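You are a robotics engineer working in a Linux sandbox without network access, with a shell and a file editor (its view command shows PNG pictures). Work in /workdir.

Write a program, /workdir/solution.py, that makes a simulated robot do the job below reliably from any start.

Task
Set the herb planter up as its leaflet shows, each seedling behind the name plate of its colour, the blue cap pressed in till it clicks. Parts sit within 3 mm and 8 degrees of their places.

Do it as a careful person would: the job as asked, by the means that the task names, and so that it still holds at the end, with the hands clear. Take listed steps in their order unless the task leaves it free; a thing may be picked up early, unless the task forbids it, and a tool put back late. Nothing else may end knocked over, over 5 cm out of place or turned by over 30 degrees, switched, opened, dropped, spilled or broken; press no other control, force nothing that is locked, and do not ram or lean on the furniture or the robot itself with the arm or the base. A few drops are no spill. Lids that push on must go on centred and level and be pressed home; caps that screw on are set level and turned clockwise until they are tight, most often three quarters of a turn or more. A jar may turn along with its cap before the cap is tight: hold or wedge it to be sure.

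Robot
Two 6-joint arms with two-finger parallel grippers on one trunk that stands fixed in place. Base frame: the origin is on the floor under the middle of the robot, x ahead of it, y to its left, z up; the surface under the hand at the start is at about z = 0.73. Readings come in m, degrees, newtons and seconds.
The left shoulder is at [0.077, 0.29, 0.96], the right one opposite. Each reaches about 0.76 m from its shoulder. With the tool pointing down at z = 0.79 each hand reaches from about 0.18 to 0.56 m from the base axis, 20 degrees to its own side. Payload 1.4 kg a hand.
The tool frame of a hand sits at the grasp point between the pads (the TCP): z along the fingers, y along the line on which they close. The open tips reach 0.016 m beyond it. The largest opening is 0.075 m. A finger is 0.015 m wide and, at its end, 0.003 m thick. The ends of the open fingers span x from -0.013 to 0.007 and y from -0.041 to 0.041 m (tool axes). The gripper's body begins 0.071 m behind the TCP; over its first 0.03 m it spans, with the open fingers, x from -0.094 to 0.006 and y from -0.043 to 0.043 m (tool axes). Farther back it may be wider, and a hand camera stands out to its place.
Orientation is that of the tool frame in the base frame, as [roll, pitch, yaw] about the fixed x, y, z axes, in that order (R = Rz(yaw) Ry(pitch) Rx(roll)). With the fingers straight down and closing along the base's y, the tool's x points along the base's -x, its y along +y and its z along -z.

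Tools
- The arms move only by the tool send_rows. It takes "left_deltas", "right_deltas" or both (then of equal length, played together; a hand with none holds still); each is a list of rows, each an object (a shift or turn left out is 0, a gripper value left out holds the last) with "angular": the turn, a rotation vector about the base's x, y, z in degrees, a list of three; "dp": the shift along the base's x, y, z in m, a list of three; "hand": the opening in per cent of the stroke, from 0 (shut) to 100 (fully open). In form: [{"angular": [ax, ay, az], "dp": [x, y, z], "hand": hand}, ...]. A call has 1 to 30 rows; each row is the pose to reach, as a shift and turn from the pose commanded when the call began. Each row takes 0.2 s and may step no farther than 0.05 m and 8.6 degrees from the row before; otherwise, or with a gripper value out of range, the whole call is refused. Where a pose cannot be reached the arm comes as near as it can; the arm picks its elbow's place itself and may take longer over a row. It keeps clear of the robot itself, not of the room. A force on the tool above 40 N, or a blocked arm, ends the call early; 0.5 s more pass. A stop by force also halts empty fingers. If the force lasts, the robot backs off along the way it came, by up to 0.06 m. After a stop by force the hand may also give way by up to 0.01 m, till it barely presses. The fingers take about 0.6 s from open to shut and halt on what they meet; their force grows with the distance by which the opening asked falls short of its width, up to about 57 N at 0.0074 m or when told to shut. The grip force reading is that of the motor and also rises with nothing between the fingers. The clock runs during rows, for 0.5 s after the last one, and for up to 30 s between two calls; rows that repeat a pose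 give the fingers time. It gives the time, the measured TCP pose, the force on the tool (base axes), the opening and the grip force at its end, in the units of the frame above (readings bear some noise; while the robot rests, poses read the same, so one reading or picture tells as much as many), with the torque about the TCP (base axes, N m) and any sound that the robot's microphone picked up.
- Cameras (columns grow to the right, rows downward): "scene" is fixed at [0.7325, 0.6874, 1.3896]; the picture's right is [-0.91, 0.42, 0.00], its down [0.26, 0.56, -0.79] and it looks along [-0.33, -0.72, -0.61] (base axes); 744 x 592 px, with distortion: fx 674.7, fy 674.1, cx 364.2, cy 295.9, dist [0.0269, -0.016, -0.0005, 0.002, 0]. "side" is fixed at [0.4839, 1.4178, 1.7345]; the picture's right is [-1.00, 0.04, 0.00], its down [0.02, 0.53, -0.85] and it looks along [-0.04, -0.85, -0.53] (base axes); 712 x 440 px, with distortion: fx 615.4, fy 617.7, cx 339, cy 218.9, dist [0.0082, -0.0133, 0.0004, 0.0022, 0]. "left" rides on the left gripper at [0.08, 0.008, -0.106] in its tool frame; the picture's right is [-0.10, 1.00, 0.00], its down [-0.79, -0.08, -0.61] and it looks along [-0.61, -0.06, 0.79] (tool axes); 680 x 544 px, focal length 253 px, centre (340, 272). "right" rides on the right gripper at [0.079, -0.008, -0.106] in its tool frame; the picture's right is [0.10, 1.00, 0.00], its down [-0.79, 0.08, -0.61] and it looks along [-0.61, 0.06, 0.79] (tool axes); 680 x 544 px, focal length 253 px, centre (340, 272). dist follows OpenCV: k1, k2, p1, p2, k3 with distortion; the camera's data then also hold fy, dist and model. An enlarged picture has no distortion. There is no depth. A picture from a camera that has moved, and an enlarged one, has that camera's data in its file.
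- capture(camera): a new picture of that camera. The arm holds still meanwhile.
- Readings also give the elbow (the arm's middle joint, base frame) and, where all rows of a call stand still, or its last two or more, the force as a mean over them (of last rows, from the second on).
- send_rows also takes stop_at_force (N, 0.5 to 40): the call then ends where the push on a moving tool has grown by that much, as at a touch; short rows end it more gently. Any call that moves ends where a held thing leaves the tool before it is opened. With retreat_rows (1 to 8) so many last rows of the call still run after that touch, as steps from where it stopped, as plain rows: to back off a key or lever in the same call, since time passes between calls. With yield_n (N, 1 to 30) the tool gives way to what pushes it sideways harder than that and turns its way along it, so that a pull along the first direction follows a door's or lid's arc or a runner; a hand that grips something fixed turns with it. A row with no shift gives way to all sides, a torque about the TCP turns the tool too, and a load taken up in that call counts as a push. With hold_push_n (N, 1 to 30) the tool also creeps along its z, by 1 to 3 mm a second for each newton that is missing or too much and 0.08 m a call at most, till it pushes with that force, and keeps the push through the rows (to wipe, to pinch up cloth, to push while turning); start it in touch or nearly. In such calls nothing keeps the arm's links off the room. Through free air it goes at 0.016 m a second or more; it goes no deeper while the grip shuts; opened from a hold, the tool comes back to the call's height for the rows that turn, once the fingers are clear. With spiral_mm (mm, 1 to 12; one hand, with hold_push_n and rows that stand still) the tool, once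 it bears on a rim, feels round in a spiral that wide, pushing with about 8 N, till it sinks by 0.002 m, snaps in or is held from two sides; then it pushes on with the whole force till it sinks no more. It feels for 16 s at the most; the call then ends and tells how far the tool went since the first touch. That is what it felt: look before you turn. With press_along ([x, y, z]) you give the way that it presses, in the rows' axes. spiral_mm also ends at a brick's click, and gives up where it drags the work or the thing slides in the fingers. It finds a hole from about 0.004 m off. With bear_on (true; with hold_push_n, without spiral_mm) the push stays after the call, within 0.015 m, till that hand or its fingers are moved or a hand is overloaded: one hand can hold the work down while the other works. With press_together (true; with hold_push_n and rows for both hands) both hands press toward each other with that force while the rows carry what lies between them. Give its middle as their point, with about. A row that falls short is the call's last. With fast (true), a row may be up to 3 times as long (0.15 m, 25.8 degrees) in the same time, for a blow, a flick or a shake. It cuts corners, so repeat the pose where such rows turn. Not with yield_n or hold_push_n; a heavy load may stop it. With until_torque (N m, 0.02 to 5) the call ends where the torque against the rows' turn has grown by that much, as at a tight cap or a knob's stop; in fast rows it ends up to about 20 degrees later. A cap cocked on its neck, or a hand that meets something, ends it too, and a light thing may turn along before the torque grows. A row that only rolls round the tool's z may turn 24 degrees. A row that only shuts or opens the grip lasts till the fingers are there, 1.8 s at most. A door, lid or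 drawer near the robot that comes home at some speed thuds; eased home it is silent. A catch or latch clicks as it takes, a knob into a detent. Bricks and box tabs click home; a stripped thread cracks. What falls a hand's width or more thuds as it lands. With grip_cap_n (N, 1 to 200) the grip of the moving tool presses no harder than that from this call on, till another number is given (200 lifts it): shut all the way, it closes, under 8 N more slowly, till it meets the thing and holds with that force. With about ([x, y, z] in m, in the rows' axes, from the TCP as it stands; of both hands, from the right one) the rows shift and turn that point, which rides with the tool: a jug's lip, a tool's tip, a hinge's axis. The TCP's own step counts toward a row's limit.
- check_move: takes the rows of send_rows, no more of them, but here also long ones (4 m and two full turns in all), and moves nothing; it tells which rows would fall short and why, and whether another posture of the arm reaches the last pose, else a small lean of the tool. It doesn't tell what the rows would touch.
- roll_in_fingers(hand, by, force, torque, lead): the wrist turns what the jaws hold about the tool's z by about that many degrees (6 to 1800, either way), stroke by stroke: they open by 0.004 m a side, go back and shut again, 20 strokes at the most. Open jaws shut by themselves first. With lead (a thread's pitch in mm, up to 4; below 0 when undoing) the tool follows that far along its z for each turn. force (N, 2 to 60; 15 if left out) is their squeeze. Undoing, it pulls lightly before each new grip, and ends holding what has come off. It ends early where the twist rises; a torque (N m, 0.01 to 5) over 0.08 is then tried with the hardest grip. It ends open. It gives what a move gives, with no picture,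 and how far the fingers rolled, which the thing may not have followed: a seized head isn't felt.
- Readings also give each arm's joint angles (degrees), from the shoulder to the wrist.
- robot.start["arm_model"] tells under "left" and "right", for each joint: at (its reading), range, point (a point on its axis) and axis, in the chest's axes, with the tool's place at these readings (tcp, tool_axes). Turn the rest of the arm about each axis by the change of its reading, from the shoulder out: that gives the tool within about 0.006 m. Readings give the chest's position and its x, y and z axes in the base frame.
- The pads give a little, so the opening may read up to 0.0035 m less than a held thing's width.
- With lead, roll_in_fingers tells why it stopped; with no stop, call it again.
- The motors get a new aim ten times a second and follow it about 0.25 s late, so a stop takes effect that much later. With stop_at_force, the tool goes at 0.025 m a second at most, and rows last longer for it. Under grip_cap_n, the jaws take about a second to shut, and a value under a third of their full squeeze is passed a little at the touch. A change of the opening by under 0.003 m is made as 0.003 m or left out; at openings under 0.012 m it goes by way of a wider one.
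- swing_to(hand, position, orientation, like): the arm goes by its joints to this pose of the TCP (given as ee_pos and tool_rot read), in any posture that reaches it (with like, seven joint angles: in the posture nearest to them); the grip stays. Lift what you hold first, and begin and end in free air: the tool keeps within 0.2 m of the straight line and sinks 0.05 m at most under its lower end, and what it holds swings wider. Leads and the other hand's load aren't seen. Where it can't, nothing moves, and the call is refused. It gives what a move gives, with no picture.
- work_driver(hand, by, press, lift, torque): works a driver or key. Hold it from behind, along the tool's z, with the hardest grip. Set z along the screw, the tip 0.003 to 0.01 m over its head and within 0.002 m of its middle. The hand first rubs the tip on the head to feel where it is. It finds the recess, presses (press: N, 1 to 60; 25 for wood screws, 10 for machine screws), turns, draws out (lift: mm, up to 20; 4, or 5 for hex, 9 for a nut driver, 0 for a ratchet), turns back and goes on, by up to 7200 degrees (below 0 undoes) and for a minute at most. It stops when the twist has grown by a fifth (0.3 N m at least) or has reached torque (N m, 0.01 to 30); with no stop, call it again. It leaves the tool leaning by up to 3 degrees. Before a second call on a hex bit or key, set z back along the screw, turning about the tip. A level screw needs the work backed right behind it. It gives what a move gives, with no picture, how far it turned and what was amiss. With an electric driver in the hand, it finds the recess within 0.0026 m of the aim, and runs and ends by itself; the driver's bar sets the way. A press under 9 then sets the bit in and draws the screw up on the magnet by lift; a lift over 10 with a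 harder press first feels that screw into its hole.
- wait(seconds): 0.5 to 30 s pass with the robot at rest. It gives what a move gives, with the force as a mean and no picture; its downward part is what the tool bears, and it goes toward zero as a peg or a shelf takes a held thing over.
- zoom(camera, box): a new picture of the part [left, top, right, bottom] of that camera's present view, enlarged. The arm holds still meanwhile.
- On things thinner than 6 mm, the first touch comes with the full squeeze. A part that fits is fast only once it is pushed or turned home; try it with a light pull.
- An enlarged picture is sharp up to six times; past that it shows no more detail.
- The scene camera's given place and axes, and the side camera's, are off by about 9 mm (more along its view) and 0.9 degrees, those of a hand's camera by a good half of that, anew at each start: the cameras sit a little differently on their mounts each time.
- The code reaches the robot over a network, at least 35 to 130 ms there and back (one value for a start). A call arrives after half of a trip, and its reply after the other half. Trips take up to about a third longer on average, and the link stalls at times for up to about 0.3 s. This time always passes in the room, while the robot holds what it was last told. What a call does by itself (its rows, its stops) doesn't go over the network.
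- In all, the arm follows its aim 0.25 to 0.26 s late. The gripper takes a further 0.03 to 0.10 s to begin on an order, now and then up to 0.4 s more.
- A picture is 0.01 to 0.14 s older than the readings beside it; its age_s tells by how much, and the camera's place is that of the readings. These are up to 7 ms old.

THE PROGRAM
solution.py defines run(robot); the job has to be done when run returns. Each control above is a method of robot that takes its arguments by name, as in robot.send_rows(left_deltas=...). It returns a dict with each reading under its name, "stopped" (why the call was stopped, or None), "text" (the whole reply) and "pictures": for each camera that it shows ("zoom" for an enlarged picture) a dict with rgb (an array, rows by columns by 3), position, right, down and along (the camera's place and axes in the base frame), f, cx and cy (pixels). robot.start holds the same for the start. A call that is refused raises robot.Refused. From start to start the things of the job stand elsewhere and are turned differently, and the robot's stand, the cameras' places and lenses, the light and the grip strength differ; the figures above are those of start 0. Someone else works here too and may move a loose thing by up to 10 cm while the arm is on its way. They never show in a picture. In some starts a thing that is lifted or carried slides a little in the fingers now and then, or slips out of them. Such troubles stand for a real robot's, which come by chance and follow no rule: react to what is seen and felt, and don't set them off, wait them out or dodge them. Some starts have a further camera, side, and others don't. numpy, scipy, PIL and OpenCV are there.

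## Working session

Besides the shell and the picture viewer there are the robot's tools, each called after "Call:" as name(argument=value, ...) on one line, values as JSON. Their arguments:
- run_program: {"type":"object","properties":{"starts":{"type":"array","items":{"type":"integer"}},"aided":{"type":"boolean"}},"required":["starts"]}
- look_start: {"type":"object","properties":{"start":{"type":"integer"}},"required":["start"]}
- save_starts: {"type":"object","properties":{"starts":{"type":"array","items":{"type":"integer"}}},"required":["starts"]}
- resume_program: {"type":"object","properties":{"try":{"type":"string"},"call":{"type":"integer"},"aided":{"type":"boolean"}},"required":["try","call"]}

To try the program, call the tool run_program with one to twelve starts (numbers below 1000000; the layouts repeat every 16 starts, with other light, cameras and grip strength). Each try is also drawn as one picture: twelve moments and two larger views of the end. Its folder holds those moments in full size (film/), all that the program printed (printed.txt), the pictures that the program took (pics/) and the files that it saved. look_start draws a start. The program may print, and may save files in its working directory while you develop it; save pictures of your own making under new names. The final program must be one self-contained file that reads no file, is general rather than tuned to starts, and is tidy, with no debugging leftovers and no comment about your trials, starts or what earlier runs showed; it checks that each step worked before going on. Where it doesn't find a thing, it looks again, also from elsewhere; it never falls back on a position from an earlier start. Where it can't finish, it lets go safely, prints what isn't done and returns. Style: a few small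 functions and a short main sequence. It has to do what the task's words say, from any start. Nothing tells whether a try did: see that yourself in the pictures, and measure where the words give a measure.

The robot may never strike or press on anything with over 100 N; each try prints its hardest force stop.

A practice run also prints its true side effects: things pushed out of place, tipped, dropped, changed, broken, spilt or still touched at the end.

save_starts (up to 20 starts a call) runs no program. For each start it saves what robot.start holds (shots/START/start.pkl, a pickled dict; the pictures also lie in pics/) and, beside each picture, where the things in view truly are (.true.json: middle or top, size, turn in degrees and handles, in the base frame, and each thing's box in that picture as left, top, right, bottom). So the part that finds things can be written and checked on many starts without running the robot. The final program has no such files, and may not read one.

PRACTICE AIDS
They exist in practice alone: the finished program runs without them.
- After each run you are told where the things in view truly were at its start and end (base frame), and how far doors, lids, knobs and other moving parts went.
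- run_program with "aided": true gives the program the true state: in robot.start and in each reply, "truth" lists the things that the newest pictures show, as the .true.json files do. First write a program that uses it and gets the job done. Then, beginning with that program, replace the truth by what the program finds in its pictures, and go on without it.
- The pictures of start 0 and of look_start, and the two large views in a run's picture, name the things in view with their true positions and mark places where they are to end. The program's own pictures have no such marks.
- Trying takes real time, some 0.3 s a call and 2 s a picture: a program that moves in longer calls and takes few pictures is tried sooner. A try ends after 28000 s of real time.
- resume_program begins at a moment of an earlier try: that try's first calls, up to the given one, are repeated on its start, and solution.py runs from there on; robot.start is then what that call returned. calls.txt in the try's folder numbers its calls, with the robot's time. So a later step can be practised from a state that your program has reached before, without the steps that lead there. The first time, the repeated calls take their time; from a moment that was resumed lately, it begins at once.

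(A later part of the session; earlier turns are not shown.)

```bash
cd /workdir/dev; cat p3_reach.py p4_arm.py
```

```text
from p2_fit import *
# ---------------------------------------------------------------- what an arm can reach
# A stance is the bearing, radius and height of the wrist about the shoulder, and the hand's pitch,
# sideways tilt and roll. Paths that are straight in these terms go round the trunk.

UPPER_ARM, FOREARM, WRIST_LINK, WRIST_TO_TCP = 264, 252.3, 73.7, np.array([44, 0, 166.7])


def stance_of(T, shoulder):
    x, z = T[..., :3, 0], T[..., :3, 2]
    wrist = T[..., :3, 3] - T[..., :3, :3] @ WRIST_TO_TCP - shoulder
    bearing = np.arctan2(wrist[..., 1], wrist[..., 0])
    c, s = np.cos(bearing), np.sin(bearing)
    pitch = np.arctan2(z[..., 0] * c + z[..., 1] * s, z[..., 2]) % (2 * np.pi)
    unrolled = np.stack([np.cos(pitch) * c, np.cos(pitch) * s, -np.sin(pitch)], -1)
    roll = np.arctan2((np.cross(unrolled, x) * z).sum(-1), (unrolled * x).sum(-1))
    tilt = np.arcsin(np.clip(z[..., 0] * s - z[..., 1] * c, -1, 1))
    return np.stack([np.degrees(bearing), norm(wrist[..., :2]), wrist[..., 2], *np.degrees([pitch, tilt, roll])], -1)


def poses_of(stances, shoulder):
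    bearing, radius, height = np.radians(stances[:, 0]), stances[:, 1], stances[:, 2]
    T = np.tile(np.eye(4), (len(stances), 1, 1))
    R = Rotation.from_euler("z", bearing[:, None]) * Rotation.from_euler("YXZ", stances[:, 3:], degrees=True)
    T[:, :3, :3] = R.as_matrix()
    T[:, :3, 3] = shoulder + R.apply(WRIST_TO_TCP) + np.c_[radius * np.cos(bearing), radius * np.sin(bearing), height]
    return T


def leeway(stances):
    """How many mm the arm could still stretch in these stances, and how many degrees its joints have left."""
    _, radius, height, pitch, tilt, roll = np.moveaxis(stances, -1, 0)
    out, up = radius - 20 - WRIST_LINK * np.sin(np.radians(pitch)), height - WRIST_LINK * np.cos(np.radians(pitch))
    span = np.hypot(out, up)
    bend = np.arccos(np.clip((span ** 2 - UPPER_ARM ** 2 - FOREARM ** 2) / (2 * UPPER_ARM * FOREARM), -1, 1))
    lift = np.arctan2(out, up) - np.arctan2(FOREARM * np.sin(bend), UPPER_ARM + FOREARM * np.cos(bend))
    wrist = pitch - np.degrees(lift + bend) - 13.8
    return UPPER_ARM + FOREARM - span, np.min([88 - abs(wrist), 70 - abs(tilt), 118 - abs(roll), (radius - 185) / 3], 0)


def within_reach(stances, stretch):
    """The stances, drawn in as far as is needed to leave the arm so much stretch."""
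    for _ in range(4):
        stances = stances - np.outer(np.clip(stretch - leeway(stances)[0], 0, None), (0, 1, 0, 0, 0, 0))
    return stances


def puts(poses, P):
    return P @ poses[:, :3, :3].transpose(0, 2, 1) + poses[:, None, :3, 3]


def clearances(P, bodies, most=25):
    """How near each cloud of points comes to the table and to each body: an array of clouds by obstacles."""
    found, flat = [P[..., 2].min(1) - TABLE], P.reshape(-1, 3)
    for body in bodies:
        corners = put(body.world, grid(*zip(body.shape.lo, body.shape.hi)))
        near = np.flatnonzero(flat[:, 2] < corners[:, 2].max() + most)
        near = near[(np.abs(flat[near] - corners.mean(0)) < np.ptp(corners, axis=0) / 2 + most).all(1)]
        d = np.full(len(flat), float(most))
        d[near] = body.shape.dist(put(inv(body.world), flat[near]))
        found.append(d.reshape(P.shape[:2]).min(1))
    return np.array(found).T


def shortfall(value, least, ample):
    """A cost that is nothing from an ample value on and rules out a value under the least."""
    return np.where(value < least, 1000, 3 * np.clip((ample - value) / (ample - least), 0, 1) ** 2)


def pose_costs(poses, arm, opening, bodies):
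    """How awkward it is to come down to each of these tool poses with the fingers open."""
    stances = stance_of(poses, arm.shoulder)
    stretch, joints = np.minimum(leeway(stances), leeway(stances + (0, -2, 50, 0, 0, 0)))
    cost = shortfall(stretch, 3, 30) + shortfall(joints, 4, 16) + stances[:, 4:] ** 2 @ (3e-4, 4e-5)
    hand, fine = Hand(opening), cost < 1000
    for points, least, ample in ((hand.bulk, 2, 20), (hand.fingers, .5, 7)):
        if fine.any():
            swept = np.hstack([puts(raised(poses[fine], dz), points) for dz in (0, 14, 30)])
            cost[fine] += shortfall(clearances(swept, bodies), least, ample).sum(1)
            fine = cost < 1000
    return cost


# ---------------------------------------------------------------- choosing grips


class Grip:
    """A way to hold a part: tool poses in the part's frame that its symmetry makes equal.

    The fingers reach so deep past the point (x, 0), and their tips come down to the height `low`.
    """

    def __init__(self, x, low, spins, lean, depth, width, cost=0):
        T = pose(R=turn(0, 180 - lean, 0)) @ pose((.32 * depth - 2.5, 0, depth - 15.5))
        T = raised(T, low - put(T, Hand(0).fingers)[:, 2].min())
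        self.poses = np.array([pose((x, 0, 0), turn(0, 0, spin)) @ T for spin in spins])
        self.width, self.opening, self.cost = width, min(75, width + 24), cost + (lean / 35) ** 2


def round_grips(width, *kinds):
    return [Grip(0, low, range(0, 360, 12), lean, depth, width, cost) for low, depth, cost, leans in kinds for lean in leans]


def reaching_grips(width, lows):
    """Grips that only have to draw a part nearer, from the edge of the reach. Some stop short of its middle."""
    return [Grip(0, low, range(-18, 19, 6), lean, depth, width, k + (9 - depth) ** 2 / 25)
            for k, low in enumerate(lows) for depth in (7, 4, 1, -2, -4) for lean in range(58, 73, 2)]


LEANS, STEEP = (-36, -24, -12, 0, 10, 18, 25, 31, 36, 41, 46, 51), (54, 57, 60, 62, 64)
GRIPS = {
    PLATE: [Grip(0, 18, [spin], lean, 10, 4) for spin in (0, 180) for lean in LEANS],
    LID: [Grip(x, 6, [spin], lean, 7, 58, ((x - 7) / 70) ** 2)
          for x in (-100, -60, -25, 7, 40, 70, 105) for spin in (0, 180) for lean in LEANS]
    + [Grip(x, 6, [spin], lean, 7, 22, 1 + (x / 55) ** 2) for x in (-124, -60, 4) for spin in (90, 270) for lean in LEANS],
    CUP: round_grips(51.4, (32, 9, 0, LEANS), (38, 6, 5, LEANS), (32, 9, 0, STEEP), (35, 6, 2, STEEP)),
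    POT: round_grips(32, (37, 9, 0, LEANS), (43, 7, 4, LEANS), (37, 9, 0, STEEP), (41, 6, 2, STEEP)),
    CAP: round_grips(27, (10, 6, 0, LEANS), (11, 5, 2, STEEP)),
    STICK: round_grips(16, (57, 7, 0, LEANS), (57, 5, 2, STEEP)),
}
REACHING = {CUP: reaching_grips(51.4, (32, 35, 38)), POT: reaching_grips(32, (39, 43, 46))}
DROP = {CUP: 7, POT: 7}  # these are let go so far above their seats, as the fingers reach below their rims


def grip_costs(part, T, arms, bodies, grips, final=False):
    """For each arm and grip, the cost of holding the part at the pose T, and the best of the equal tool poses."""
    T = raised(T, DROP.get(part.shape, 0) * final)
    bodies = [b for b in bodies if b is not part] + [Body(T, part.shape)]
    costs = np.array([[pose_costs(T @ grip.poses, arm, grip.width + 12 if final else grip.opening, bodies)
                       for grip in grips] for arm in arms])
    return costs.min(2) + [grip.cost / 2 for grip in grips], costs.argmin(2)


def next_move(part, goal, rests, arms, bodies):
    """The first of the fewest and easiest moves that bring the part to its goal, by way of rests if need be.

    Returns the arm, the grip, the tool pose in the part's frame, where the part goes and the tool pose there; or None.
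    """
    stops, grips = [goal, part.world], GRIPS[part.shape]
    tables = [grip_costs(part, T, arms, bodies, grips, T is goal) for T in stops]
    if (tables[0][0] + tables[1][0]).min() > 9:
        stops += rests
        tables += [grip_costs(part, T, arms, bodies, grips) for T in rests]
    costs = np.array([table[0] for table in tables])
    hops = (costs[:, None] + costs).min((2, 3)) + 5 + 1000 * np.eye(len(stops))
    to_go = np.r_[0, np.full(len(stops) - 1, 1000.)]
    for _ in range(3):
        to_go = np.minimum(to_go, (hops + to_go).min(1))
    stop = (hops[1] + to_go).argmin()
    if hops[1, stop] + to_go[stop] < 1000:
        arm, k = np.unravel_index((costs[1] + costs[stop]).argmin(), costs.shape[1:])
        grip = grips[k]
        return arms[arm], grip, grip.poses[tables[1][1][arm, k]], stops[stop], grip.poses[tables[stop][1][arm, k]]


def nearing_move(part, arms, bodies):
    """For a part at the edge of the reach: the arm, grip and tool pose that draw it nearer, and the shift. Else None."""
    arm = min(arms, key=lambda arm: norm(part.world[:2, 3] - arm.shoulder[:2]))
    out = np.r_[part.world[:2, 3] - arm.shoulder[:2], 0]
    if norm(out) > 722 and part.shape in REACHING and part.world[2, 2] > .9:
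        T, grips = pose(part.world[:3, 3], turn(0, 0, np.degrees(np.arctan2(out[1], out[0])))), REACHING[part.shape]
        costs, spins = grip_costs(part, T, [arm], bodies, grips)
        k, others = costs.argmin(), [b for b in bodies if b is not part]
        G = grips[k].poses[spins[0, k]]
        points = put(T, np.vstack([part.shape.skin, put(G, Hand(grips[k].opening).skin)]))
        for way in (45, 35, 25, 15):
            shifts = np.outer(np.linspace(0, -way, 6), out / norm(out))
            if costs.min() < 1000 and clearances(points + shifts[:, None], others)[:, 1:].min() > 4:
                return arm, grips[k], inv(part.world) @ T @ G, shifts[-1]
from p3_reach import *
from devlog import *  #dbg
# ---------------------------------------------------------------- moving and looking with an arm

PINCH, SLIDE = np.array([1, .5, 1, 1, 2, 1]), np.array([3, .5, 5, 2, 10, 2])  # how a held part may sit: as a rule, at worst


class Trouble(Exception):
    """A step did not work out."""


def blend(A, B, n=12):
    """Poses along the straight way from A to B."""
    s = np.linspace(0, 1, n)[:, None]
    path = twists(np.c_[A[:3, 3] + s * (B - A)[:3, 3], s * angles(B[:3, :3] @ A[:3, :3].T)])
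    path[:, :3, :3] = path[:, :3, :3] @ A[:3, :3]
    return path


def difference(A, B):
    """The shift and the turn, in base axes, that take the pose A to the pose B."""
    return (B[..., :3, 3] - A[:3, 3],
            Rotation.from_matrix(B[..., :3, :3] @ A[:3, :3].T).as_rotvec(degrees=True))


def paced(path, step):
    """Poses of the path, one for each row, that start and end gently and are at most a step apart."""
    gaps = [max(norm(shift) / step, norm(spin) / 7) for shift, spin in map(difference, path, path[1:])]
    way, picked, at = np.r_[0, np.cumsum(gaps)] + np.arange(len(path)) * 1e-9, [], 0
    while at < way[-1] - 1e-6 or not picked:
        at = min(way[-1], at + min(1, .3 + .6 * at, .15 + .5 * (way[-1] - at)))
        k = min(np.interp(at, way, range(len(path))), len(path) - 1.000001)
        picked.append(blend(path[int(k)], path[int(k) + 1], 101)[round(100 * (k % 1))])
    return np.array(picked)


class Eye:
    """A camera. Its mover is the body that a fit shifts to set the camera's place right; doubt says by how many mm."""
    SLACK = np.array([1, 1, 1.5, .1, .1, .1])

    def __init__(self, robot, name, things):
        self.robot, self.name, self.things = robot, name, things
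        self.camera = self.mover = Body(camera_pose(robot.start["pictures"][name]))
        self.wide, self.hiders, self.doubt = View(robot.start["pictures"][name], self.camera), [], 6

    def picture(self, box):
        if box:
            return self.robot.zoom(camera=self.name, box=box)["pictures"]["zoom"]
        return self.robot.capture(camera=self.name)["pictures"][self.name]

    def view(self, point=None, span=None):
        """A new picture: the whole view, or an enlarged one that shows so many mm round the point."""
        self.mover.slack = self.doubt * self.SLACK
        if point is None:
            self.wide = View(self.picture(None), self.camera, self.hiders)
            return self.wide
        size, depth = self.wide.size, max(put(inv(self.camera.world), point)[2], 30)
        half = size / 2 * np.clip(span * self.wide.f / depth / size[0], 1 / 6, 1)
        middle = np.clip(self.wide.project(point) + .5, half, size - half)
        box = [float(v) for v in (*(middle - half), *(middle + half))]
        return View(self.picture(box), self.camera, self.hiders, self.wide.white)

    def register(self, view, spread=1, others=()):
        """Set the camera's place right by the known things, and by the held one in other cameras' views.

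        Returns whether the pictures then agree with them.
        """
        pairs, T = [(view, b) for b in self.things if not b.held], self.mover.T
        pairs += [(other, b) for other in others for b in self.things if self.mover in b.chain()]
        for attempt in (1, 1.7, .5):
            self.mover.T, self.mover.slack = T, self.SLACK * self.doubt * spread * attempt
            search(pairs, self.mover, self.things)
            fit(pairs, self.things, (5, 3, 2), [self.mover])
            scores = np.array([agreement([v], b, self.things) for v, b in pairs])
            good = (scores > .6).sum() >= np.clip((scores >= 0).sum() / 2, 1, 4)
            log("register", self.name, good, (scores > .6).sum(), (scores >= 0).sum(), untwist(inv(T) @ self.mover.T), quiet=good and attempt == 1)  #dbg
            if good:
                break
        self.mover.T, self.mover.slack = self.mover.T if good else T, self.SLACK * self.doubt
        return good

    def trust(self):
        """Keep what a fit has found out about the camera's place."""
        self.doubt = .3


class Arm(Eye):
    """One arm. Its hand's true stance is the one its motors read plus an offset, which each look sets right."""
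    SLACK = np.array([1, 1, 1, .33, .33, .33])

    def __init__(self, robot, side, things):
        super().__init__(robot, side, things)
        self.shoulder = np.array([60, 300 if side == "left" else -300, 960.])
        self.hand = self.mover = Body(None)
        self.offset, self.read, self.still, self.held, self.helpers = np.zeros(6), None, True, None, []
        self.note(robot.start)
        self.camera.attach(self.hand)
        self.mount = self.camera.T

    def stance(self, T):
        return stance_of(T, self.shoulder) - self.offset

    def poses(self, stances):
        return poses_of(np.array(stances) + self.offset, self.shoulder)

    def note(self, reply):
        """Take in the readings of a reply."""
        R = Rotation.from_euler("xyz", reply[self.name + "_tool_rot"], degrees=True).as_matrix()
        read = pose(1000 * np.array(reply[self.name + "_ee_pos"]), R)
        shift, spin = difference(read if self.read is None else self.read, read)
        self.doubt = min(max(self.doubt, 4), self.doubt + norm(shift) / 70 + norm(spin) / 20)
        self.read, self.gap = read, 1000 * reply[self.name + "_finger_gap"]
        self.hand.T, self.hand.shape = self.poses([stance_of(read, self.shoulder)])[0], Hand(self.gap)

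    def trust(self):
        self.offset, self.doubt = stance_of(self.hand.T, self.shoulder) - stance_of(self.read, self.shoulder), .7

    def send(self, poses, opening=None, **options):
        """Play these tool poses as the rows of one call."""
        shifts, spins = difference(self.read, poses_of(within_reach(self.stance(np.array(poses)), 3), self.shoulder))
        rows = [{"dp": list(np.round(shift / 1000, 6)), "angular": list(np.round(spin, 3))} for shift, spin in zip(shifts, spins)]
        if opening is not None:
            rows = [{**row, "hand": float(np.clip(opening / .75, 0, 100))} for row in rows]
        reply = self.robot.send_rows(**{self.name + "_deltas": rows}, **options)
        self.note(reply)
        odd(reply, options)  #dbg
        self.still = False
        if self.held and (self.gap < self.held_gap / 2 or "left the tool" in str(reply["stopped"])):
            part, self.held = self.held, None
            part.attach(None)
            self.things.remove(part)
            raise Trouble(f"the {part.name} slipped out of the fingers")
        return reply

    def follow(self, path, step=35, **options):
        poses = paced(path, step)
        for _ in range(12):
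            reply = self.send(poses[:30], **options)
            shift, spin = difference(poses[:30][-1], self.hand.T)
            if reply["stopped"] or norm(shift) > 40 or norm(spin) > 15:
                break
            if len(poses) <= 30:
                return
            poses = paced(np.array([self.hand.T, *poses[30:]]), step)
        raise Trouble("the arm did not get where it was sent")

    def move(self, T, step=15, **options):
        self.follow(blend(self.hand.T, T), step, **options)

    def run_up(self, T):
        """A pose a little above and beside this one. Coming from there, every joint's friction acts the same way."""
        return self.poses([self.stance(T) + (.6, 1, 11, 0, 1.7, 2.4)])[0]

    def settle(self, T, **options):
        """Come down to a near pose by way of its run-up."""
        via = self.run_up(T)
        return self.send([*paced(blend(self.hand.T, via), 20), via, *blend(via, T, 9)[[3, 6, 7, 8]]], **options)

    def fingers(self, opening, **options):
        return self.send([self.hand.T] * 2, opening, **options)

    def route(self, T, bodies):
        """The lowest clear way up, round the trunk and down to the pose."""
        points = np.vstack([self.hand.shape.skin] + ([put(self.held.T, self.held.shape.skin)] if self.held else []))
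        ends, best = np.array([self.hand.T, T]), None
        for height in np.arange(ends[:, 2, 3].min(), TABLE + 300, 15):
            start, end = self.stance(ends)
            tops = self.stance(np.array([raised(E, max(height - E[2, 3], 0)) for E in ends]))
            stances = np.vstack([np.linspace(a, b, n, endpoint=False) for a, b, n in
                                 ((start, tops[0], 6), (*tops, 40), (tops[1], end, 6))])
            path = np.vstack([self.poses(within_reach(stances, min(20, *leeway(np.array([start, end]))[0]))), [T]])
            room = clearances(puts(path[6:47], points), [b for b in bodies if b is not self.held]).min()
            if not best or room > best[0] + 1:
                best = room, path
            if room > 18:
                break
        return best[1]

    def travel(self, T, bodies, **options):
        self.follow(np.vstack([self.route(self.run_up(T), bodies), [T]]), **options)

    def view(self, point=None, span=None):
        """As for any camera, once the arm has come to rest."""
        for _ in range(8):
            if not self.still:
                before = self.read
                self.note(self.robot.wait(seconds=.5))
                self.still = norm(difference(before, self.read)[0]) < .35
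                log("moving", np.r_[difference(before, self.read)], quiet=self.still)  #dbg
        return super().view(point, span)

    def calibrate(self):
        """Find how the camera really sits on its mount, from the fingers' edges at two openings."""
        pairs, mount = [], Body(self.camera.T, slack=(3, 3, 6, .4, .4, .4))
        for opening in (26, 75):
            self.fingers(opening)
            pairs.append((View(self.picture([240., 190., 440., 350.]), mount), Body(np.eye(4), self.hand.shape)))
        search(pairs, mount)
        fit(pairs)
        self.camera.T = mount.T

    def look(self, subject, focus, helped=False):
        """Take pictures, also with the other cameras if helped, and refit the hand and the subject. Returns them."""
        things, held = self.things, self.held
        helpers = [eye for eye in self.helpers * helped if eye.doubt <= 2 or eye.register(eye.view())]
        views = [self.view(), self.view(focus, 160)]
        if held and not agreement(views, held, things) > .7:
            refind(views, held, held.parent, SLIDE, things)
        for eye in helpers:
            eye.doubt = min(eye.doubt, 2)
            views.append(eye.view(focus, 260))
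        if self.doubt > 2 and not self.register(views[0], 1, views[2:]):
            raise Trouble("the hand's camera does not see what it should")
        self.hand.slack = min(self.doubt, 2) * self.SLACK
        kept = None if helpers else [self.hand] + (subject.chain() if subject else [])
        fit([(view, b) for view in views for b in things if not b.held], things, (7, 5, 3, 2, 2), kept)
        if subject and not agreement(views[:2], subject, things) > .7:
            refind(views, subject, subject, subject.slack, things)
        if held and not np.sort(np.nan_to_num([agreement([view], held, things) for view in views]))[-3:].mean() > .8:
            refind(views, held, held.parent, SLIDE, things)
        fit([(view, b) for view in views for b in things], things, (3, 2, 2), kept)
        for eye in [self] + helpers:
            eye.trust()
        snap(self, views)  #dbg
        return views
```

```bash
cd /workdir/dev; cat p5_find.py p6_job.py
```

```text
from p4_arm import *
# ---------------------------------------------------------------- finding things on the table

HERBS = {"basil": "purple", "chives": "green", "thyme": "yellow"}
KIT = [("trough", TROUGH, "cream"), ("lid", LID, "wood"), ("rack", RACK, "wood"), ("cap", CAP, "blue"),
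       ("dipstick", STICK, "red"), ("dipstick block", STAND, "wood"),
       *[(f"cup {k}", CUP, "black") for k in (1, 2, 3)],
       *[(f"{herb} seedling", POT, colour) for herb, colour in HERBS.items()],
       *[(f"{herb} plate", PLATE, colour) for herb, colour in HERBS.items()]]
MIDDLE = np.array([470, 0, 750.])


def table_slack(shape, shift=2):
    return shift * np.array([1, 1, 0, 0, 0, 0 if isinstance(shape, Lathe) else 70 / norm(shape.hi[:2] + 40)])


def places(body, kit, known):
    """Where such a thing can stand: rough poses, each with the shifts to try from it and their step."""
    rack, stick = kit["rack"], kit["dipstick"]
    if body.shape is PLATE:
        return [(raised(rack.world, 6), grid(range(-90, 91, 4), [0], [0]) @ rack.world[:3, :3].T, 4)] * (rack in known)
    if body.shape is STAND:
        return [(pose((*stick.world[:2, 3], TABLE), turn(0, 0, spin)), np.zeros((1, 3)), 4)
                for spin in range(0, 90, 10)] * (stick in known)
    spins, step = {TROUGH: (360, 9), LID: (360, 9), RACK: (180, 9)}.get(body.shape, (1, 4.5))
    shifts = grid(*[np.arange(-90, 90, step)] * 2, [0])
    return [(pose((x, y, TABLE + 6 * (body.shape is STICK)), turn(0, 0, spin)), shifts, step)
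            for x, y, spin in grid(range(220, 761, 180), range(-360, 361, 180), range(0, spins, 8))]


def scan(views, body, places, known):
    """The likeliest poses of the thing, from a coarse look at every place."""
    found = []
    for body.T, shifts, step in places:
        scores = []
        for view in views:
            back = inv(view.camera.world)
            Q, kinds = marks(view, body, None, 60)
            level = int(np.clip(np.log2(step * view.f / norm(put(back, body.T[:3, 3]))) - .5, 0, 4))
            evidence = view.evidence((Q + (shifts @ back[:3, :3].T)[:, None]).astype(np.float32), kinds, level)
            scores.append(np.sqrt(evidence[:, kinds < 8].mean(1) * (evidence[:, kinds >= 8].mean(1) + .02)))
        score = np.mean(scores, 0)
        found += [(score[k], pose(shifts[k]) @ body.T) for k in np.argsort(-score)[:3000 // len(places)]]
    picked = []
    for _, T in sorted(found, key=lambda entry: -entry[0]):
        if len(picked) < 8 and all(norm(T[:3, 3] - U[:3, 3]) > 25 or T[:3, 0] @ U[:3, 0] < .9 for U in picked):
            picked += [] if taken(Body(T, body.shape), known) else [T]
    return picked


def rate(views, body, others):
    """The thing's certainty when each camera may give a little."""
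    poses = {b: b.T for view in views for b in view.camera.chain() + body.chain()}
    fit([(view, body) for view in views], others, (3, 2))
    sure = certainty(views, body, others)
    for b, T in poses.items():
        b.T = T
    return sure


def taken(body, known):
    """Whether the middle of the thing lies within a known one."""
    middle = put(body.world, (body.shape.lo + body.shape.hi) / 2)
    return any(box_dist(put(inv(b.world), middle), b.shape.lo, b.shape.hi) < 4 for b in known if b.shape is not STICK)


def find(views, body, kit, known):
    """Look for a thing all over the table, and add it to the known ones if it is there."""
    best, body.parent = (.7, None), None
    tried = []  #dbg
    for body.T in scan(views, body, places(body, kit, known), known):
        body.slack = table_slack(body.shape, 6)
        search([(view, body) for view in views], body, known)
        sure = rate(views, body, known)
        tried.append(f"{sure:.2f}@{body.T[0, 3]:.0f},{body.T[1, 3]:.0f}")  #dbg
        if sure > best[0] and not taken(body, known):
            best = sure, body.T
        if best[0] > .9:
            break
    log("find", body.name, len(views), best[0], *tried)  #dbg
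    if best[1] is not None:
        body.T, body.slack = best[1], table_slack(body.shape)
        known.append(body)


def adjust(views, known, anchors, shift=None):
    """Fit the cameras and all known things together. With a shift, things may move that far on the table."""
    slacks = {body: body.slack for body in known}
    for body in known:
        body.slack = table_slack(body.shape, shift) if shift else body.slack
    fit([(view, b) for view in views for b in known if not b.held], known, (4, 3, 3, 2, 2), anchors=anchors)
    for body, slack in slacks.items():
        body.slack = slack


def take_stock(sights, kit, known):
    """Bring the known things up to date from one new view of each eye."""
    first, anchors, views = not known, {eye.mover: eye.mover.T for eye, _ in sights}, []
    for eye, view in sights:
        if not known or eye.doubt <= 2 or eye.register(view, 1 + first):
            views.append(view)
            adjust(views, known, anchors, 40 * first)
        for body in kit.values():
            if first and len(known) < 7 and body not in known:
                find(views, body, kit, known)
                adjust(views, known, anchors, 40)
    for body in [b for b in kit.values() if not b.held]:
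        if body in known and not any(b.name and b not in known for b in body.chain()):
            if certainty(views, body, known) < .7:
                refind(views, body, body, 2 * body.slack, known)
            if not certainty(views, body, known) < .6:
                continue
        if body in known:
            log("lost", body.name, certainty(views, body, known))  #dbg
            known.remove(body)
        find(views, body, kit, known)
    adjust(views, known, anchors, 10 * first)
    for eye, view in sights:
        if view in views and known:
            eye.trust()
    snap(eye, views)  #dbg
from p5_find import *
# ---------------------------------------------------------------- picking and placing

DOWN = [0, 0, -1]
# For each kind of part: the squeeze (N), how deep it goes into its seat and its play there (mm).
SQUEEZE = {PLATE: 60, LID: 60, CAP: 60, STICK: 45, CUP: 25, POT: 25}
DEPTH = {PLATE: 10, LID: 7.2, CAP: 6.7, STICK: 52, CUP: 35.8, POT: 40}
PLAY = {PLATE: .6, LID: 1, CAP: .3, STICK: .7, CUP: 2, POT: 2.3}


def facing(T, part, hint):
    """Of the poses that the part's symmetry makes equal to T, the one nearest to the hint."""
    R = T[:3, :3].T @ hint[:3, :3]
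    spin = np.degrees(np.arctan2(R[1, 0] - R[0, 1], R[0, 0] + R[1, 1]))
    return T @ pose(R=turn(0, 0, {LID: 0, PLATE: 180 * round(spin / 180)}.get(part.shape, spin)))


def misfit(part, T):
    """The shift and turn of the part from the pose T."""
    return untwist(inv(facing(T, part, part.world)) @ part.world)


def confirm(views, body, things, trouble):
    if not np.nanmax([0] + [agreement([view], body, things) for view in views]) > .55:
        raise Trouble(f"the {body.name} {trouble}")


def grasp(arm, part, grip, G, bodies):
    """Take hold of the part with the tool at the pose G in its frame."""
    planned = part.world
    arm.travel(raised(planned @ G, 45), bodies, opening=grip.opening)
    for attempt in range(4):
        views = arm.look(part, (part.world @ G)[:3, 3])
        log("pick", agreement(views, part, arm.things), np.r_[difference(part.world @ G, arm.hand.T)], arm.offset)  #dbg
        if attempt == 0:
            confirm(views, part, arm.things, "is not where it was")
        if norm(misfit(part, planned)[:3]) > 12:
            raise Trouble(f"the {part.name} has been moved")
        if attempt == 3 or norm(difference(part.world @ G, arm.hand.T)[0]) < 2.5:
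            break
        arm.settle(part.world @ G)
    arm.fingers(0, grip_cap_n=SQUEEZE[part.shape])
    if not -5 < arm.gap - grip.width < 2 or arm.gap < 1.5:
        raise Trouble(f"the fingers missed the {part.name}")
    part.attach(Body(np.eye(4), parent=arm.hand, slack=(.2, 2, .2, 2, .3, 2)))
    part.slack, arm.held, arm.held_gap = np.zeros(6), part, arm.gap
    view = arm.view(arm.hand.T[:3, 3], 160)
    fit([(view, part)], arm.things, (12, 7, 4, 3, 2), [part.parent])
    log("held", arm.gap, agreement([view], part, arm.things), untwist(part.parent.T))  #dbg
    part.parent.slack = PINCH


def holding(arm, T):
    """The tool pose that puts the held part at the pose T."""
    return facing(T, arm.held, arm.meant) @ inv(arm.held.world) @ arm.hand.T


def hover(arm, target, holder, bodies, within):
    """Bring the held part to the pose that target() gives, by sight."""
    arm.travel(holding(arm, raised(target(), 15)), bodies)
    for attempt in range(4):
        views = arm.look(holder, target()[:3, 3], helped=True)
        off = untwist(inv(target()) @ arm.held.world)
        log("hover", off, holder and agreement(views, holder, arm.things), np.array([100 * agreement([v], arm.held, arm.things) for v in views]).round(), untwist(arm.held.parent.T))  #dbg
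        confirm(views, arm.held, arm.things, "sits askew in the fingers")
        if holder:
            confirm(views, holder, arm.things, "is not where it was")
        if attempt == 3 or norm(off[:2]) < within and off[2] < 4:
            break
        arm.settle(holding(arm, target()))


def press(arm, force, poses=None, **options):
    """Push the held part down with this force, going through the poses meanwhile."""
    reply = arm.send([arm.hand.T] * 6 if poses is None else poses, hold_push_n=force, press_along=DOWN, **options)
    log("press", force, options, misfit(arm.held, arm.goal()) if arm.held else "", reply[arm.name + "_wrist_force"], brief(reply))  #dbg
    return reply


def slot_in(arm, goal, holder, bodies):
    """A plate goes in by one corner first and is then wiped against that end of its slot."""
    tilts = [pose((-2.2 * s, 0, DEPTH[PLATE] + 5), turn(0, 6 * s, 0)) for s in (1, -1)]
    tilt = max(tilts, key=lambda T: leeway(arm.stance(holding(arm, goal() @ T)))[0])
    hover(arm, lambda: goal() @ tilt, holder, bodies, 1.2)
    press(arm, 4, [arm.hand.T] * 8)
    for _ in range(3):
        _, across, height = untwist(inv(goal()) @ arm.held.world)[:3]
        if height > DEPTH[PLATE] - .5:
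            way = np.outer(np.interp(range(24), (0, 5, 15, 20), (0, 4.5, -4.5, 0)), -np.sign(across) * goal()[:3, 1])
        elif height > 5:
            way = np.outer(np.interp(range(14), (0, 9), (0, 8)), -np.sign(tilt[0, 3]) * goal()[:3, 0])
        else:
            break
        press(arm, 4, [pose(shift) @ arm.hand.T for shift in way])
    return misfit(arm.held, goal())[2] <= 5


def feel_in(arm, goal, holder, bodies):
    """A part with little play is let down lightly; if it stays on the rim, it feels round for its seat."""
    depth = DEPTH[arm.held.shape]
    hover(arm, lambda: raised(goal(), depth + 4), holder, bodies, .9)
    press(arm, 4, [arm.hand.T] * 8)
    if misfit(arm.held, goal())[2] > depth - 4:
        press(arm, 6, spiral_mm=4)
    if arm.held.shape is CAP:
        press(arm, 30)
    return misfit(arm.held, goal())[2] < depth - 4


def lower(arm, goal):
    """Let the held part down onto its place, or until the fingers are about to touch what is there."""
    T, fingers = holding(arm, goal()), Hand(arm.gap + 12).fingers
    near = [b for b in arm.things if b is not arm.held]
    heights = np.arange(0, 20.)
    room = clearances(puts(np.array([raised(T, dz) for dz in heights]), fingers), near).min(1)
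    T = raised(T, heights[np.argmax(room > 2)])
    for _ in range(3):
        if arm.hand.T[2, 3] > T[2, 3] + 2.5:
            arm.move(T, 8)
    log("lower", heights[np.argmax(room > 2)], np.r_[difference(T, arm.hand.T)])  #dbg
    return arm.hand.T[2, 3] < T[2, 3] + 8


def let_go(arm, T, holder):
    """Open the fingers and draw the hand up. The part is then taken to lie at the pose T on the holder."""
    part, arm.held = arm.held, None
    arm.fingers(arm.gap + 12)
    part.T, part.parent, part.slack = T, None, table_slack(part.shape)
    part.attach(holder)
    arm.move(raised(arm.hand.T, 45))


def draw_near(arm, part, grip, G, shift, bodies):
    """Shift a far part toward the shoulder, barely off the table."""
    grasp(arm, part, grip, G, bodies)
    start, end, T = arm.hand.T, pose(shift) @ arm.hand.T, pose(shift) @ part.world
    arm.follow(np.array([start, raised(start, 7), raised(end, 7), raised(end, 1)]), 8)
    let_go(arm, pose((*T[:2, 3], TABLE)), None)
    part.slack = table_slack(part.shape, 6)
    confirm(arm.look(part, T[:3, 3], helped=True), part, arm.things, "is not where it was put")
    part.slack = table_slack(part.shape)


def place(arm, T, holder, bodies, final):
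    """Put the held part at the pose T, in its seat on the holder or at a rest."""
    part, seat, arm.meant = arm.held, inv(holder.world) @ T if holder else T, T
    goal = (lambda: holder.world @ seat) if holder else (lambda: seat)
    arm.goal = goal  #dbg
    if final and PLAY[part.shape] < 2:
        way_in = slot_in if part.shape is PLATE else feel_in
        if not any(way_in(arm, goal, holder, bodies) for _ in range(3)):
            raise Trouble(f"the {part.name} does not go in")
    else:
        hover(arm, lambda: raised(goal(), DEPTH[part.shape] + 5 if final else 12), holder, bodies, 2.5)
    if not lower(arm, goal):
        raise Trouble(f"the {part.name} is caught on something")
    let_go(arm, goal(), holder)
    if final:
        part.slack = np.array([PLAY[part.shape], PLAY[part.shape], 3, 3, 3, 1])
    views = arm.look(part, part.world[:3, 3], helped=True)
    log("placed", np.array([100 * agreement([v], part, arm.things) for v in views]).round(), misfit(part, goal()))  #dbg
    confirm(views, part, arm.things, "is not where it was put")
    part.slack = np.minimum(part.slack, (1, 1, .5, .5, .5, 1)) if final else part.slack


# ---------------------------------------------------------------- the job

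CHEST = Body(np.eye(4), Block((0, -420, 810), (167, 420, 852)))
TRUNK = Body(np.eye(4), Block((0, -420, 700), (170, 420, 872)))  # the chest with the room that the arms leave round it
# Where the left hand waits and looks from, as x, y, z, heading and lean; the right one does so opposite.
LOOKOUTS = [(335, 320, 1030, -45, 36), (470, 270, 1010, -70, 30), (290, 190, 1000, -15, 30)]


class Job:
    def __init__(self, robot):
        self.kit = {name: Body(None, shape, name=name, colour=colour) for name, shape, colour in KIT}
        self.things, self.walls = [], [TRUNK]
        self.arms = [Arm(robot, side, self.things) for side in ("left", "right")]
        self.eyes = [Eye(robot, name, self.things) for name in ("scene", "side") if name in robot.start["pictures"]] + self.arms
        for eye in self.eyes:
            eye.hiders = [CHEST] + [arm.hand for arm in self.arms]
        for arm in self.arms:
            arm.helpers = [eye for eye in self.eyes if eye is not arm]
            arm.calibrate()

    def bodies(self, arm=None):
        return self.things + self.walls + [other.hand for other in self.arms if arm and other is not arm]

    def park(self, arm, lookout=LOOKOUTS[0]):
        x, y, z, heading, lean = np.array(lookout) * (1, np.sign(arm.shoulder[1]), 1, np.sign(arm.shoulder[1]), 1)
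        T = pose((x, y, z), turn(0, 0, heading) @ turn(0, 180 - lean, 0))
        if norm(difference(T, arm.hand.T)[0]) > 40:
            arm.travel(T, self.bodies(arm))

    def survey(self):
        """Look over the whole table, from further places while a thing is missing."""
        for lookout, span in zip(LOOKOUTS, (850, 1100, 1400)):
            for arm in self.arms:
                self.park(arm, lookout)
            take_stock([(eye, eye.view(MIDDLE, span)) for eye in self.eyes], self.kit, self.things)
            if len(self.things) == len(self.kit):
                break
        if self.kit["trough"] in self.things and len(self.walls) == 1:
            self.walls.append(self.leaflet())

    def leaflet(self):
        """A wall that keeps the hands off the leaflet, which leans back behind all parts."""
        T = self.kit["trough"].world
        back = max(put(inv(T) @ b.world, grid(*zip(b.shape.lo, b.shape.hi)))[:, 1].max() for b in self.things)
        return Body(T @ pose((0, max(back + 15, 200), 0), turn(-35, 0, 0)), Block((-300, 0, 0), (300, 20, 400)))

    def steps(self):
        """Each part with what it goes on and its seat there, in the leaflet's order."""
        kit, cups = self.kit, [self.kit[f"cup {k}"] for k in (1, 2, 3)]
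        return ([(kit[f"{herb} plate"], kit["trough"], pose((x, SLOT_Y, FLOOR_Z))) for herb, x in zip(HERBS, CUP_X)]
                + [(kit["lid"], kit["trough"], pose((0, 0, RIM_Z - DEPTH[LID])))]
                + [(part, kit["lid"], pose((x, 0, LID_Z[1] - DEPTH[part.shape])))
                   for part, x in zip([kit["cap"], kit["dipstick"], *cups], [CAP_X, STICK_X, *CUP_X])]
                + [(kit[f"{herb} seedling"], cup, pose((0, 0, CUP.top - DEPTH[POT]))) for herb, cup in zip(HERBS, cups)])

    def seated(self, part, holder, seat):
        if part not in self.things or holder not in self.things or part.held:
            return False
        off = misfit(part, holder.world @ seat)
        return norm(off[:2]) < 2.8 and abs(off[2]) < 2.5 and norm(off[3:]) < (1 if part.shape is LID else 6)

    def rests(self, part):
        """Free poses where the part may be put down for a new grip, each with what it then lies on."""
        trough = self.kit["trough"]
        if part.shape is LID:
            return [(trough.world @ pose((0, 0, RIM_Z - DEPTH[LID]), turn(0, 0, spin)), trough)
                    for spin in (180, 60, 90, 120, 240, 270, 300)]
        if part.shape in (PLATE, STICK):
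            return []
        others = [b for b in self.things if b is not part]
        hull = cv2.convexHull(np.float32([b.world[:2, 3] for b in self.things]))
        spots = np.array([p for p in grid(range(230, 640, 25), range(-350, 351, 25), [TABLE])
                          if cv2.pointPolygonTest(hull, tuple(p[:2]), False) > 0])
        room = clearances(spots[:, None] + grid([0], [0], (10, 40)), others, 90)[:, 1:].min(1)
        found = []
        for k in np.argsort(-room):
            if room[k] > 48 and all(norm(T[:3, 3] - spots[k]) > 70 for T, _ in found):
                found.append((pose(spots[k]), None))
        return found[:8]

    def carry(self, part, holder, seat):
        """Move the part to its seat, or to a rest from where it can be taken there."""
        for body in (part, holder):
            if body not in self.things:
                raise Trouble(f"the {body.name} is not to be seen")
        if not part.held:
            move = nearing_move(part, self.arms, self.bodies())
            if move:
                log(part.name, "draw near", move[0].name, move[0].stance(part.world @ move[2]), move[1].cost, move[3])  #dbg
                self.park(self.arms[move[0] is self.arms[0]])
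                return draw_near(move[0], part, *move[1:], self.bodies(move[0]))
            goal, rests = facing(holder.world @ seat, part, part.world), self.rests(part)
            move = next_move(part, goal, [T for T, _ in rests], self.arms, self.bodies())
            if not move:
                raise Trouble(f"the {part.name} is out of reach")
            arm, grip, G, stop, G_end = move
            log(part.name, arm.name, "final" if stop is goal else "rest", "width", grip.width, arm.stance(part.world @ G), arm.stance(stop @ G_end))  #dbg
            on = holder if stop is goal else next(b for T, b in rests if T is stop)
            self.plan = arm, (inv(on.world) if on else np.eye(4)) @ stop @ G_end @ inv(G), on, stop is goal
            self.park(self.arms[arm is self.arms[0]])
            grasp(arm, part, grip, G, self.bodies(arm))
            arm.move(raised(arm.hand.T, 45))
        arm, T, on, final = self.plan
        place(arm, on.world @ T if on else T, on, self.bodies(arm), final)

    def recover(self):
        """Get the hands clear and look at everything anew."""
        for arm in self.arms:
            if not arm.held and arm.gap < 70:
                arm.fingers(arm.gap + 12)
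            if arm.hand.T[2, 3] < TABLE + 150:
                arm.move(raised(arm.hand.T, 40))
        self.survey()

    def install(self, part, holder, seat):
        """Bring the part to its seat, trying again where something goes wrong."""
        for attempt in range(8):
            checkpoint(self, part.name)  #dbg
            if self.seated(part, holder, seat):
                return True
            try:
                self.carry(part, holder, seat)
            except Trouble as trouble:
                log("TROUBLE", trouble)  #dbg
                print(f"Trying again: {trouble}.")
                self.recover()
        return self.seated(part, holder, seat)

    def finish(self):
        self.survey()
        undone = [part.name for part, holder, seat in self.steps() if not self.seated(part, holder, seat)]
        print("Not in place: " + ", ".join(undone) + "." if undone else "The planter is set up.")


def run(robot):
    job = Job(robot)
    job.survey()
    main(job)


def main(job):
    for step in job.steps():
        if not job.install(*step):
            break
    job.finish()
```

```bash
cd /workdir/dev; cat devlog.py exp.py dbg.py lab.py; cd ../tmp; cat sub.py t_plan3.py t_far.py
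```

```text
import sys,numpy as np,cv2,time
np.set_printoptions(suppress=True,precision=1,linewidth=200)
_N=[0]; _F=[None]; T0=time.time()
def fmt(v): return f'{v:.2f}' if isinstance(v,(float,np.floating)) else str(v)
def log(*a,quiet=False):
    if quiet: return
    if _F[0] is None: _F[0]=open('log.txt','w')
    print(f'[{_N[0]} {time.time()-T0:.0f}s]',*map(fmt,a),file=_F[0],flush=True)
def brief(r):
    keep=[l for l in r['text'].split('\n') if not any(k in l for k in ('_ee_pos','_tool_rot','joint angles','_elbow','chest','_torque','clock','finger_gap','grasp_force','wrist_force','mean force','joints allow'))]
    return ' | '.join(keep)[:300]
def odd(r,options):
    if 'hold_push_n' not in options and (r['stopped'] or brief(r)): log('  !',r['stopped'],brief(r),[k for k in r if 'sound' in k])
def snap(arm,views):
    import dbg
    _N[0]+=1
    cv2.imwrite(f'o{_N[0]:03d}.jpg',montage([dbg.draw(v,arm.things,others=arm.things) for v in views]))
def montage(ims):
    ims=[cv2.copyMakeBorder(i[:544,:700],0,max(0,544-i.shape[0]),0,max(0,700-i.shape[1]),0) for i in ims]
    if len(ims)>4: ims=ims[1:]
    if len(ims)==3: ims.append(ims[0]*0)
    return np.hstack(ims) if len(ims)<3 else np.vstack([np.hstack(ims[:2]),np.hstack(ims[2:4])])
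import pickle
class Counting:
    def __init__(self,robot,n=0): self._r,self.n,self.start,self.Refused=robot,n,robot.start,robot.Refused
    def __getattr__(self,k):
        f=getattr(self._r,k)
        def g(**kw):
            self.n+=1; return f(**kw)
        return g
def _shared():
    import p1_shapes as p
    return {k:getattr(p,k) for k in 'TROUGH LID RACK PLATE STAND CUP POT CAP STICK'.split()}
def checkpoint(job,name):
    r=job.arms[0].robot; sh={id(v):k for k,v in _shared().items()}; sh[id(r)]='robot'
    if getattr(checkpoint,'n',None)==r.n: return
    checkpoint.n=r.n
    class P(pickle.Pickler):
        def persistent_id(self,o): return sh.get(id(o))
    for e in job.eyes: e.goal=None; e.wide.pyramid=[]; e.wide.soft=None; e.wide.rgb=None
    with open(f'cp{r.n}.pkl','wb') as f: P(f).dump(job)
    log('--- call',r.n,name)
def restore(path,robot):
    sh=_shared(); sh['robot']=robot
    class U(pickle.Unpickler):
        def persistent_load(self,k): return sh[k]
    return U(open(path,'rb')).load()
import p6_job,devlog,os,re,traceback
def run(robot):
    try:
        if os.path.exists('/workdir/dev/resume.txt'):
            path=open('/workdir/dev/resume.txt').read().strip(); r=devlog.Counting(robot,int(re.findall(r'cp(\d+)',path)[0]))
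            p6_job.main(devlog.restore(path,r))
        else: p6_job.run(devlog.Counting(robot))
    except Exception:
        devlog.log(traceback.format_exc()); raise
from p2_fit import *
import p2_fit
def draw(view,bodies,scale=1,gain=.65,others=None):
    im=(255*(view.rgb[:,:,::-1]/255.)**gain).astype(np.uint8); im=cv2.resize(im,None,fx=scale,fy=scale,interpolation=cv2.INTER_CUBIC)
    for b in bodies:
        P,Q,uv,n=edge_samples(view,b); k=in_sight(view,b,P,bodies if others is None else others)
        if not k.any(): continue
        off,w=find_edges(view,uv[k],n[k],2)
        for u,o,c in zip(uv[k],off,w):
            cv2.circle(im,tuple(np.int32(((u+.5)*scale-.5)*8)),8,(0,255,0) if abs(o)<1.2 and c>.2 else (0,0,255),-1,cv2.LINE_AA,3)
    return im
def tool(r,h): return pose(np.array(r[h+'_ee_pos'])*1000,Rotation.from_euler('xyz',r[h+'_tool_rot'],degrees=True).as_matrix())
def true_bodies(T):
    out=[]
    for t in T:
        n=t['name']; s=TROUGH if 'trough' in n else LID if 'lid' in n else CUP if 'cup' in n else POT if 'seedl' in n else PLATE if 'name pl' in n else CAP if 'cap' in n else STICK if n=='dipstick' else None
        if s is None: continue
        W=pose((t['centre'][0]*1000,t['centre'][1]*1000,t['foot_top_z'][0]*1000),turn(0,0,t['yaw']))
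        if s is TROUGH: W=W@pose((0,14,0))
        c={'bas':'purple','chi':'green','thy':'yellow','fil':'blue','dip':'red','gro':'black'}.get(n[:3],'wood' if s is LID else 'cream' if s is TROUGH else None)
        out.append(Body(W,s,name=n,colour=c))
        if n=='thyme name plate': out.append(Body(raised(W,-6),RACK,name='rack',colour='wood'))
    return out
import sys,os,pickle,time
sys.path.insert(0,'/workdir/tmp')
from p6_job import *
import dbg
def truth_things(start=None):
    from truth import truth
    if start is None: start=int(os.getcwd().split('start')[-1].split('_')[0])
    B=dbg.true_bodies(truth(start%16))
    for b in list(B):
        if b.shape is STICK: B.append(Body(raised(b.T,-6),STAND,name='stand',colour='wood'))
    for b in B: b.slack=table_slack(b.shape)
    return B
def shot(robot,cam,point,span,tag):
    p=robot.capture(camera=cam)['pictures'][cam]; z=robot.zoom(camera=cam,box=box_round(View(p),np.array(point,float),span))['pictures']['zoom']
    cv2.imwrite(f'{tag}_{cam}.png',(255*(z['rgb'][:,:,::-1]/255.)**.65).astype(np.uint8)); return z
def sub(f,*pairs):
    f='/workdir/dev/'+f; s=open(f).read()
    for a,b in pairs:
        assert a in s,(f,a)
        s=s.replace(a,b)
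    open(f,'w').write(s)
def cut(f,a,b,new):
    f='/workdir/dev/'+f; s=open(f).read(); i=s.index(a); j=s.index(b,i+1) if b else len(s)
    open(f,'w').write(s[:i]+new+s[j:])
import sys; sys.path[:0]=['/workdir/dev','/workdir/tmp']
import os; os.chdir('/workdir/tmp/'+sys.argv.pop(1))
from lab import *
from truth import start
class R: pass
for s in map(int,sys.argv[1:]):
    r=R(); r.start=start(s); Arm.calibrate=lambda self:None; job=Job(r); B=truth_things(s)
    if not any(b.shape is TROUGH for b in B):
        import json; B.append(Body(pose({1:(0,0,0)}.get(0,(0,0,0))),TROUGH,name='trough',colour='cream'))
        ref=truth_things(11); j0=[t for t in __import__('truth').truth(11) if 'plum' in t['name']][0]; j1=[t for t in __import__('truth').truth(s) if 'plum' in t['name']][0]
        B[-1].T=pose(1000*(np.array(j1['centre'])-j0['centre']))@[b for b in ref if b.shape is TROUGH][0].T
    for b in job.kit.values():
        c=[x for x in B if x.shape is b.shape and x.colour==b.colour]
        if c: B.remove(c[0]); b.T=c[0].T; job.things.append(b)
    job.walls.append(job.leaflet()); out=[]
    for a,sg in zip(job.arms,(1,-1)): a.hand.T=pose((335,sg*320,1030),turn(0,0,-45*sg)@turn(0,144,0))
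    for part,holder,seat in job.steps():
        txt=''
        for _ in range(4):
            if part not in job.things: txt='?'; break
            m=nearing_move(part,job.arms,job.bodies())
            if m: a,g,G,sh=m; st=a.stance(part.world@G); txt+=f'[near {norm(sh):.0f} p{st[3]:.0f} s{leeway(st)[0]:.0f} c{g.cost:.0f} z{(put(part.world@G,Hand(50).bulk)[:,2].min()-730):.0f}]'; part.T=pose(sh)@part.T; continue
            goal=facing(holder.world@seat,part,part.world); rests=job.rests(part); m=next_move(part,goal,[T for T,_ in rests],job.arms,job.bodies())
            if not m: txt+='NONE'; part.T=goal; break
            a,g,G,stop,Ge=m; st=np.array([a.stance(part.world@G),a.stance(stop@Ge)]); txt+=f'{a.name[0]}{leeway(st)[0].min():.0f}'+(f'(p{st[0,3]:.0f},c{g.cost:.0f},z{(put(part.world@G,Hand(50).bulk)[:,2].min()-730):.0f})' if st[0,3]<125 else ''); part.T=stop@Ge@inv(G)
            if stop is goal: break
        out.append(txt)
    print(s,' '.join(out),flush=True)
import sys; sys.path[:0]=['/workdir/dev','/workdir/tmp']
from lab import *
for s,shape,sh in ((5,POT,(60,-300,960)),(13,CUP,(60,300,960))):
    B=truth_things(s); b=max([x for x in B if x.shape is shape],key=lambda x:norm(x.T[:2,3]-sh[:2])); print(s,b.T[:3,3],norm(b.T[:2,3]-sh[:2]))
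    others=[x for x in B if x is not b]
    for low,depth in ((46,5),(46,1),(46,-3)) if shape is POT else ((35,5),(38,5),(38,1),(38,-3)):
        row=[]
        for lean in range(62,75,2):
            g=Grip(0,low,range(0,360,3),lean,depth,32); P=b.T@g.poses; st=stance_of(P,np.array(sh,float)); k=leeway(st)[0].argmax()
            c=clearances(puts(P[k:k+1],Hand(g.opening).bulk),others)[0]; row.append(f'{lean}: s{leeway(st)[0][k]:.0f} t{c[0]:.0f} o{c[1:].min():.0f}')
        print(low,depth,' | '.join(row))
```

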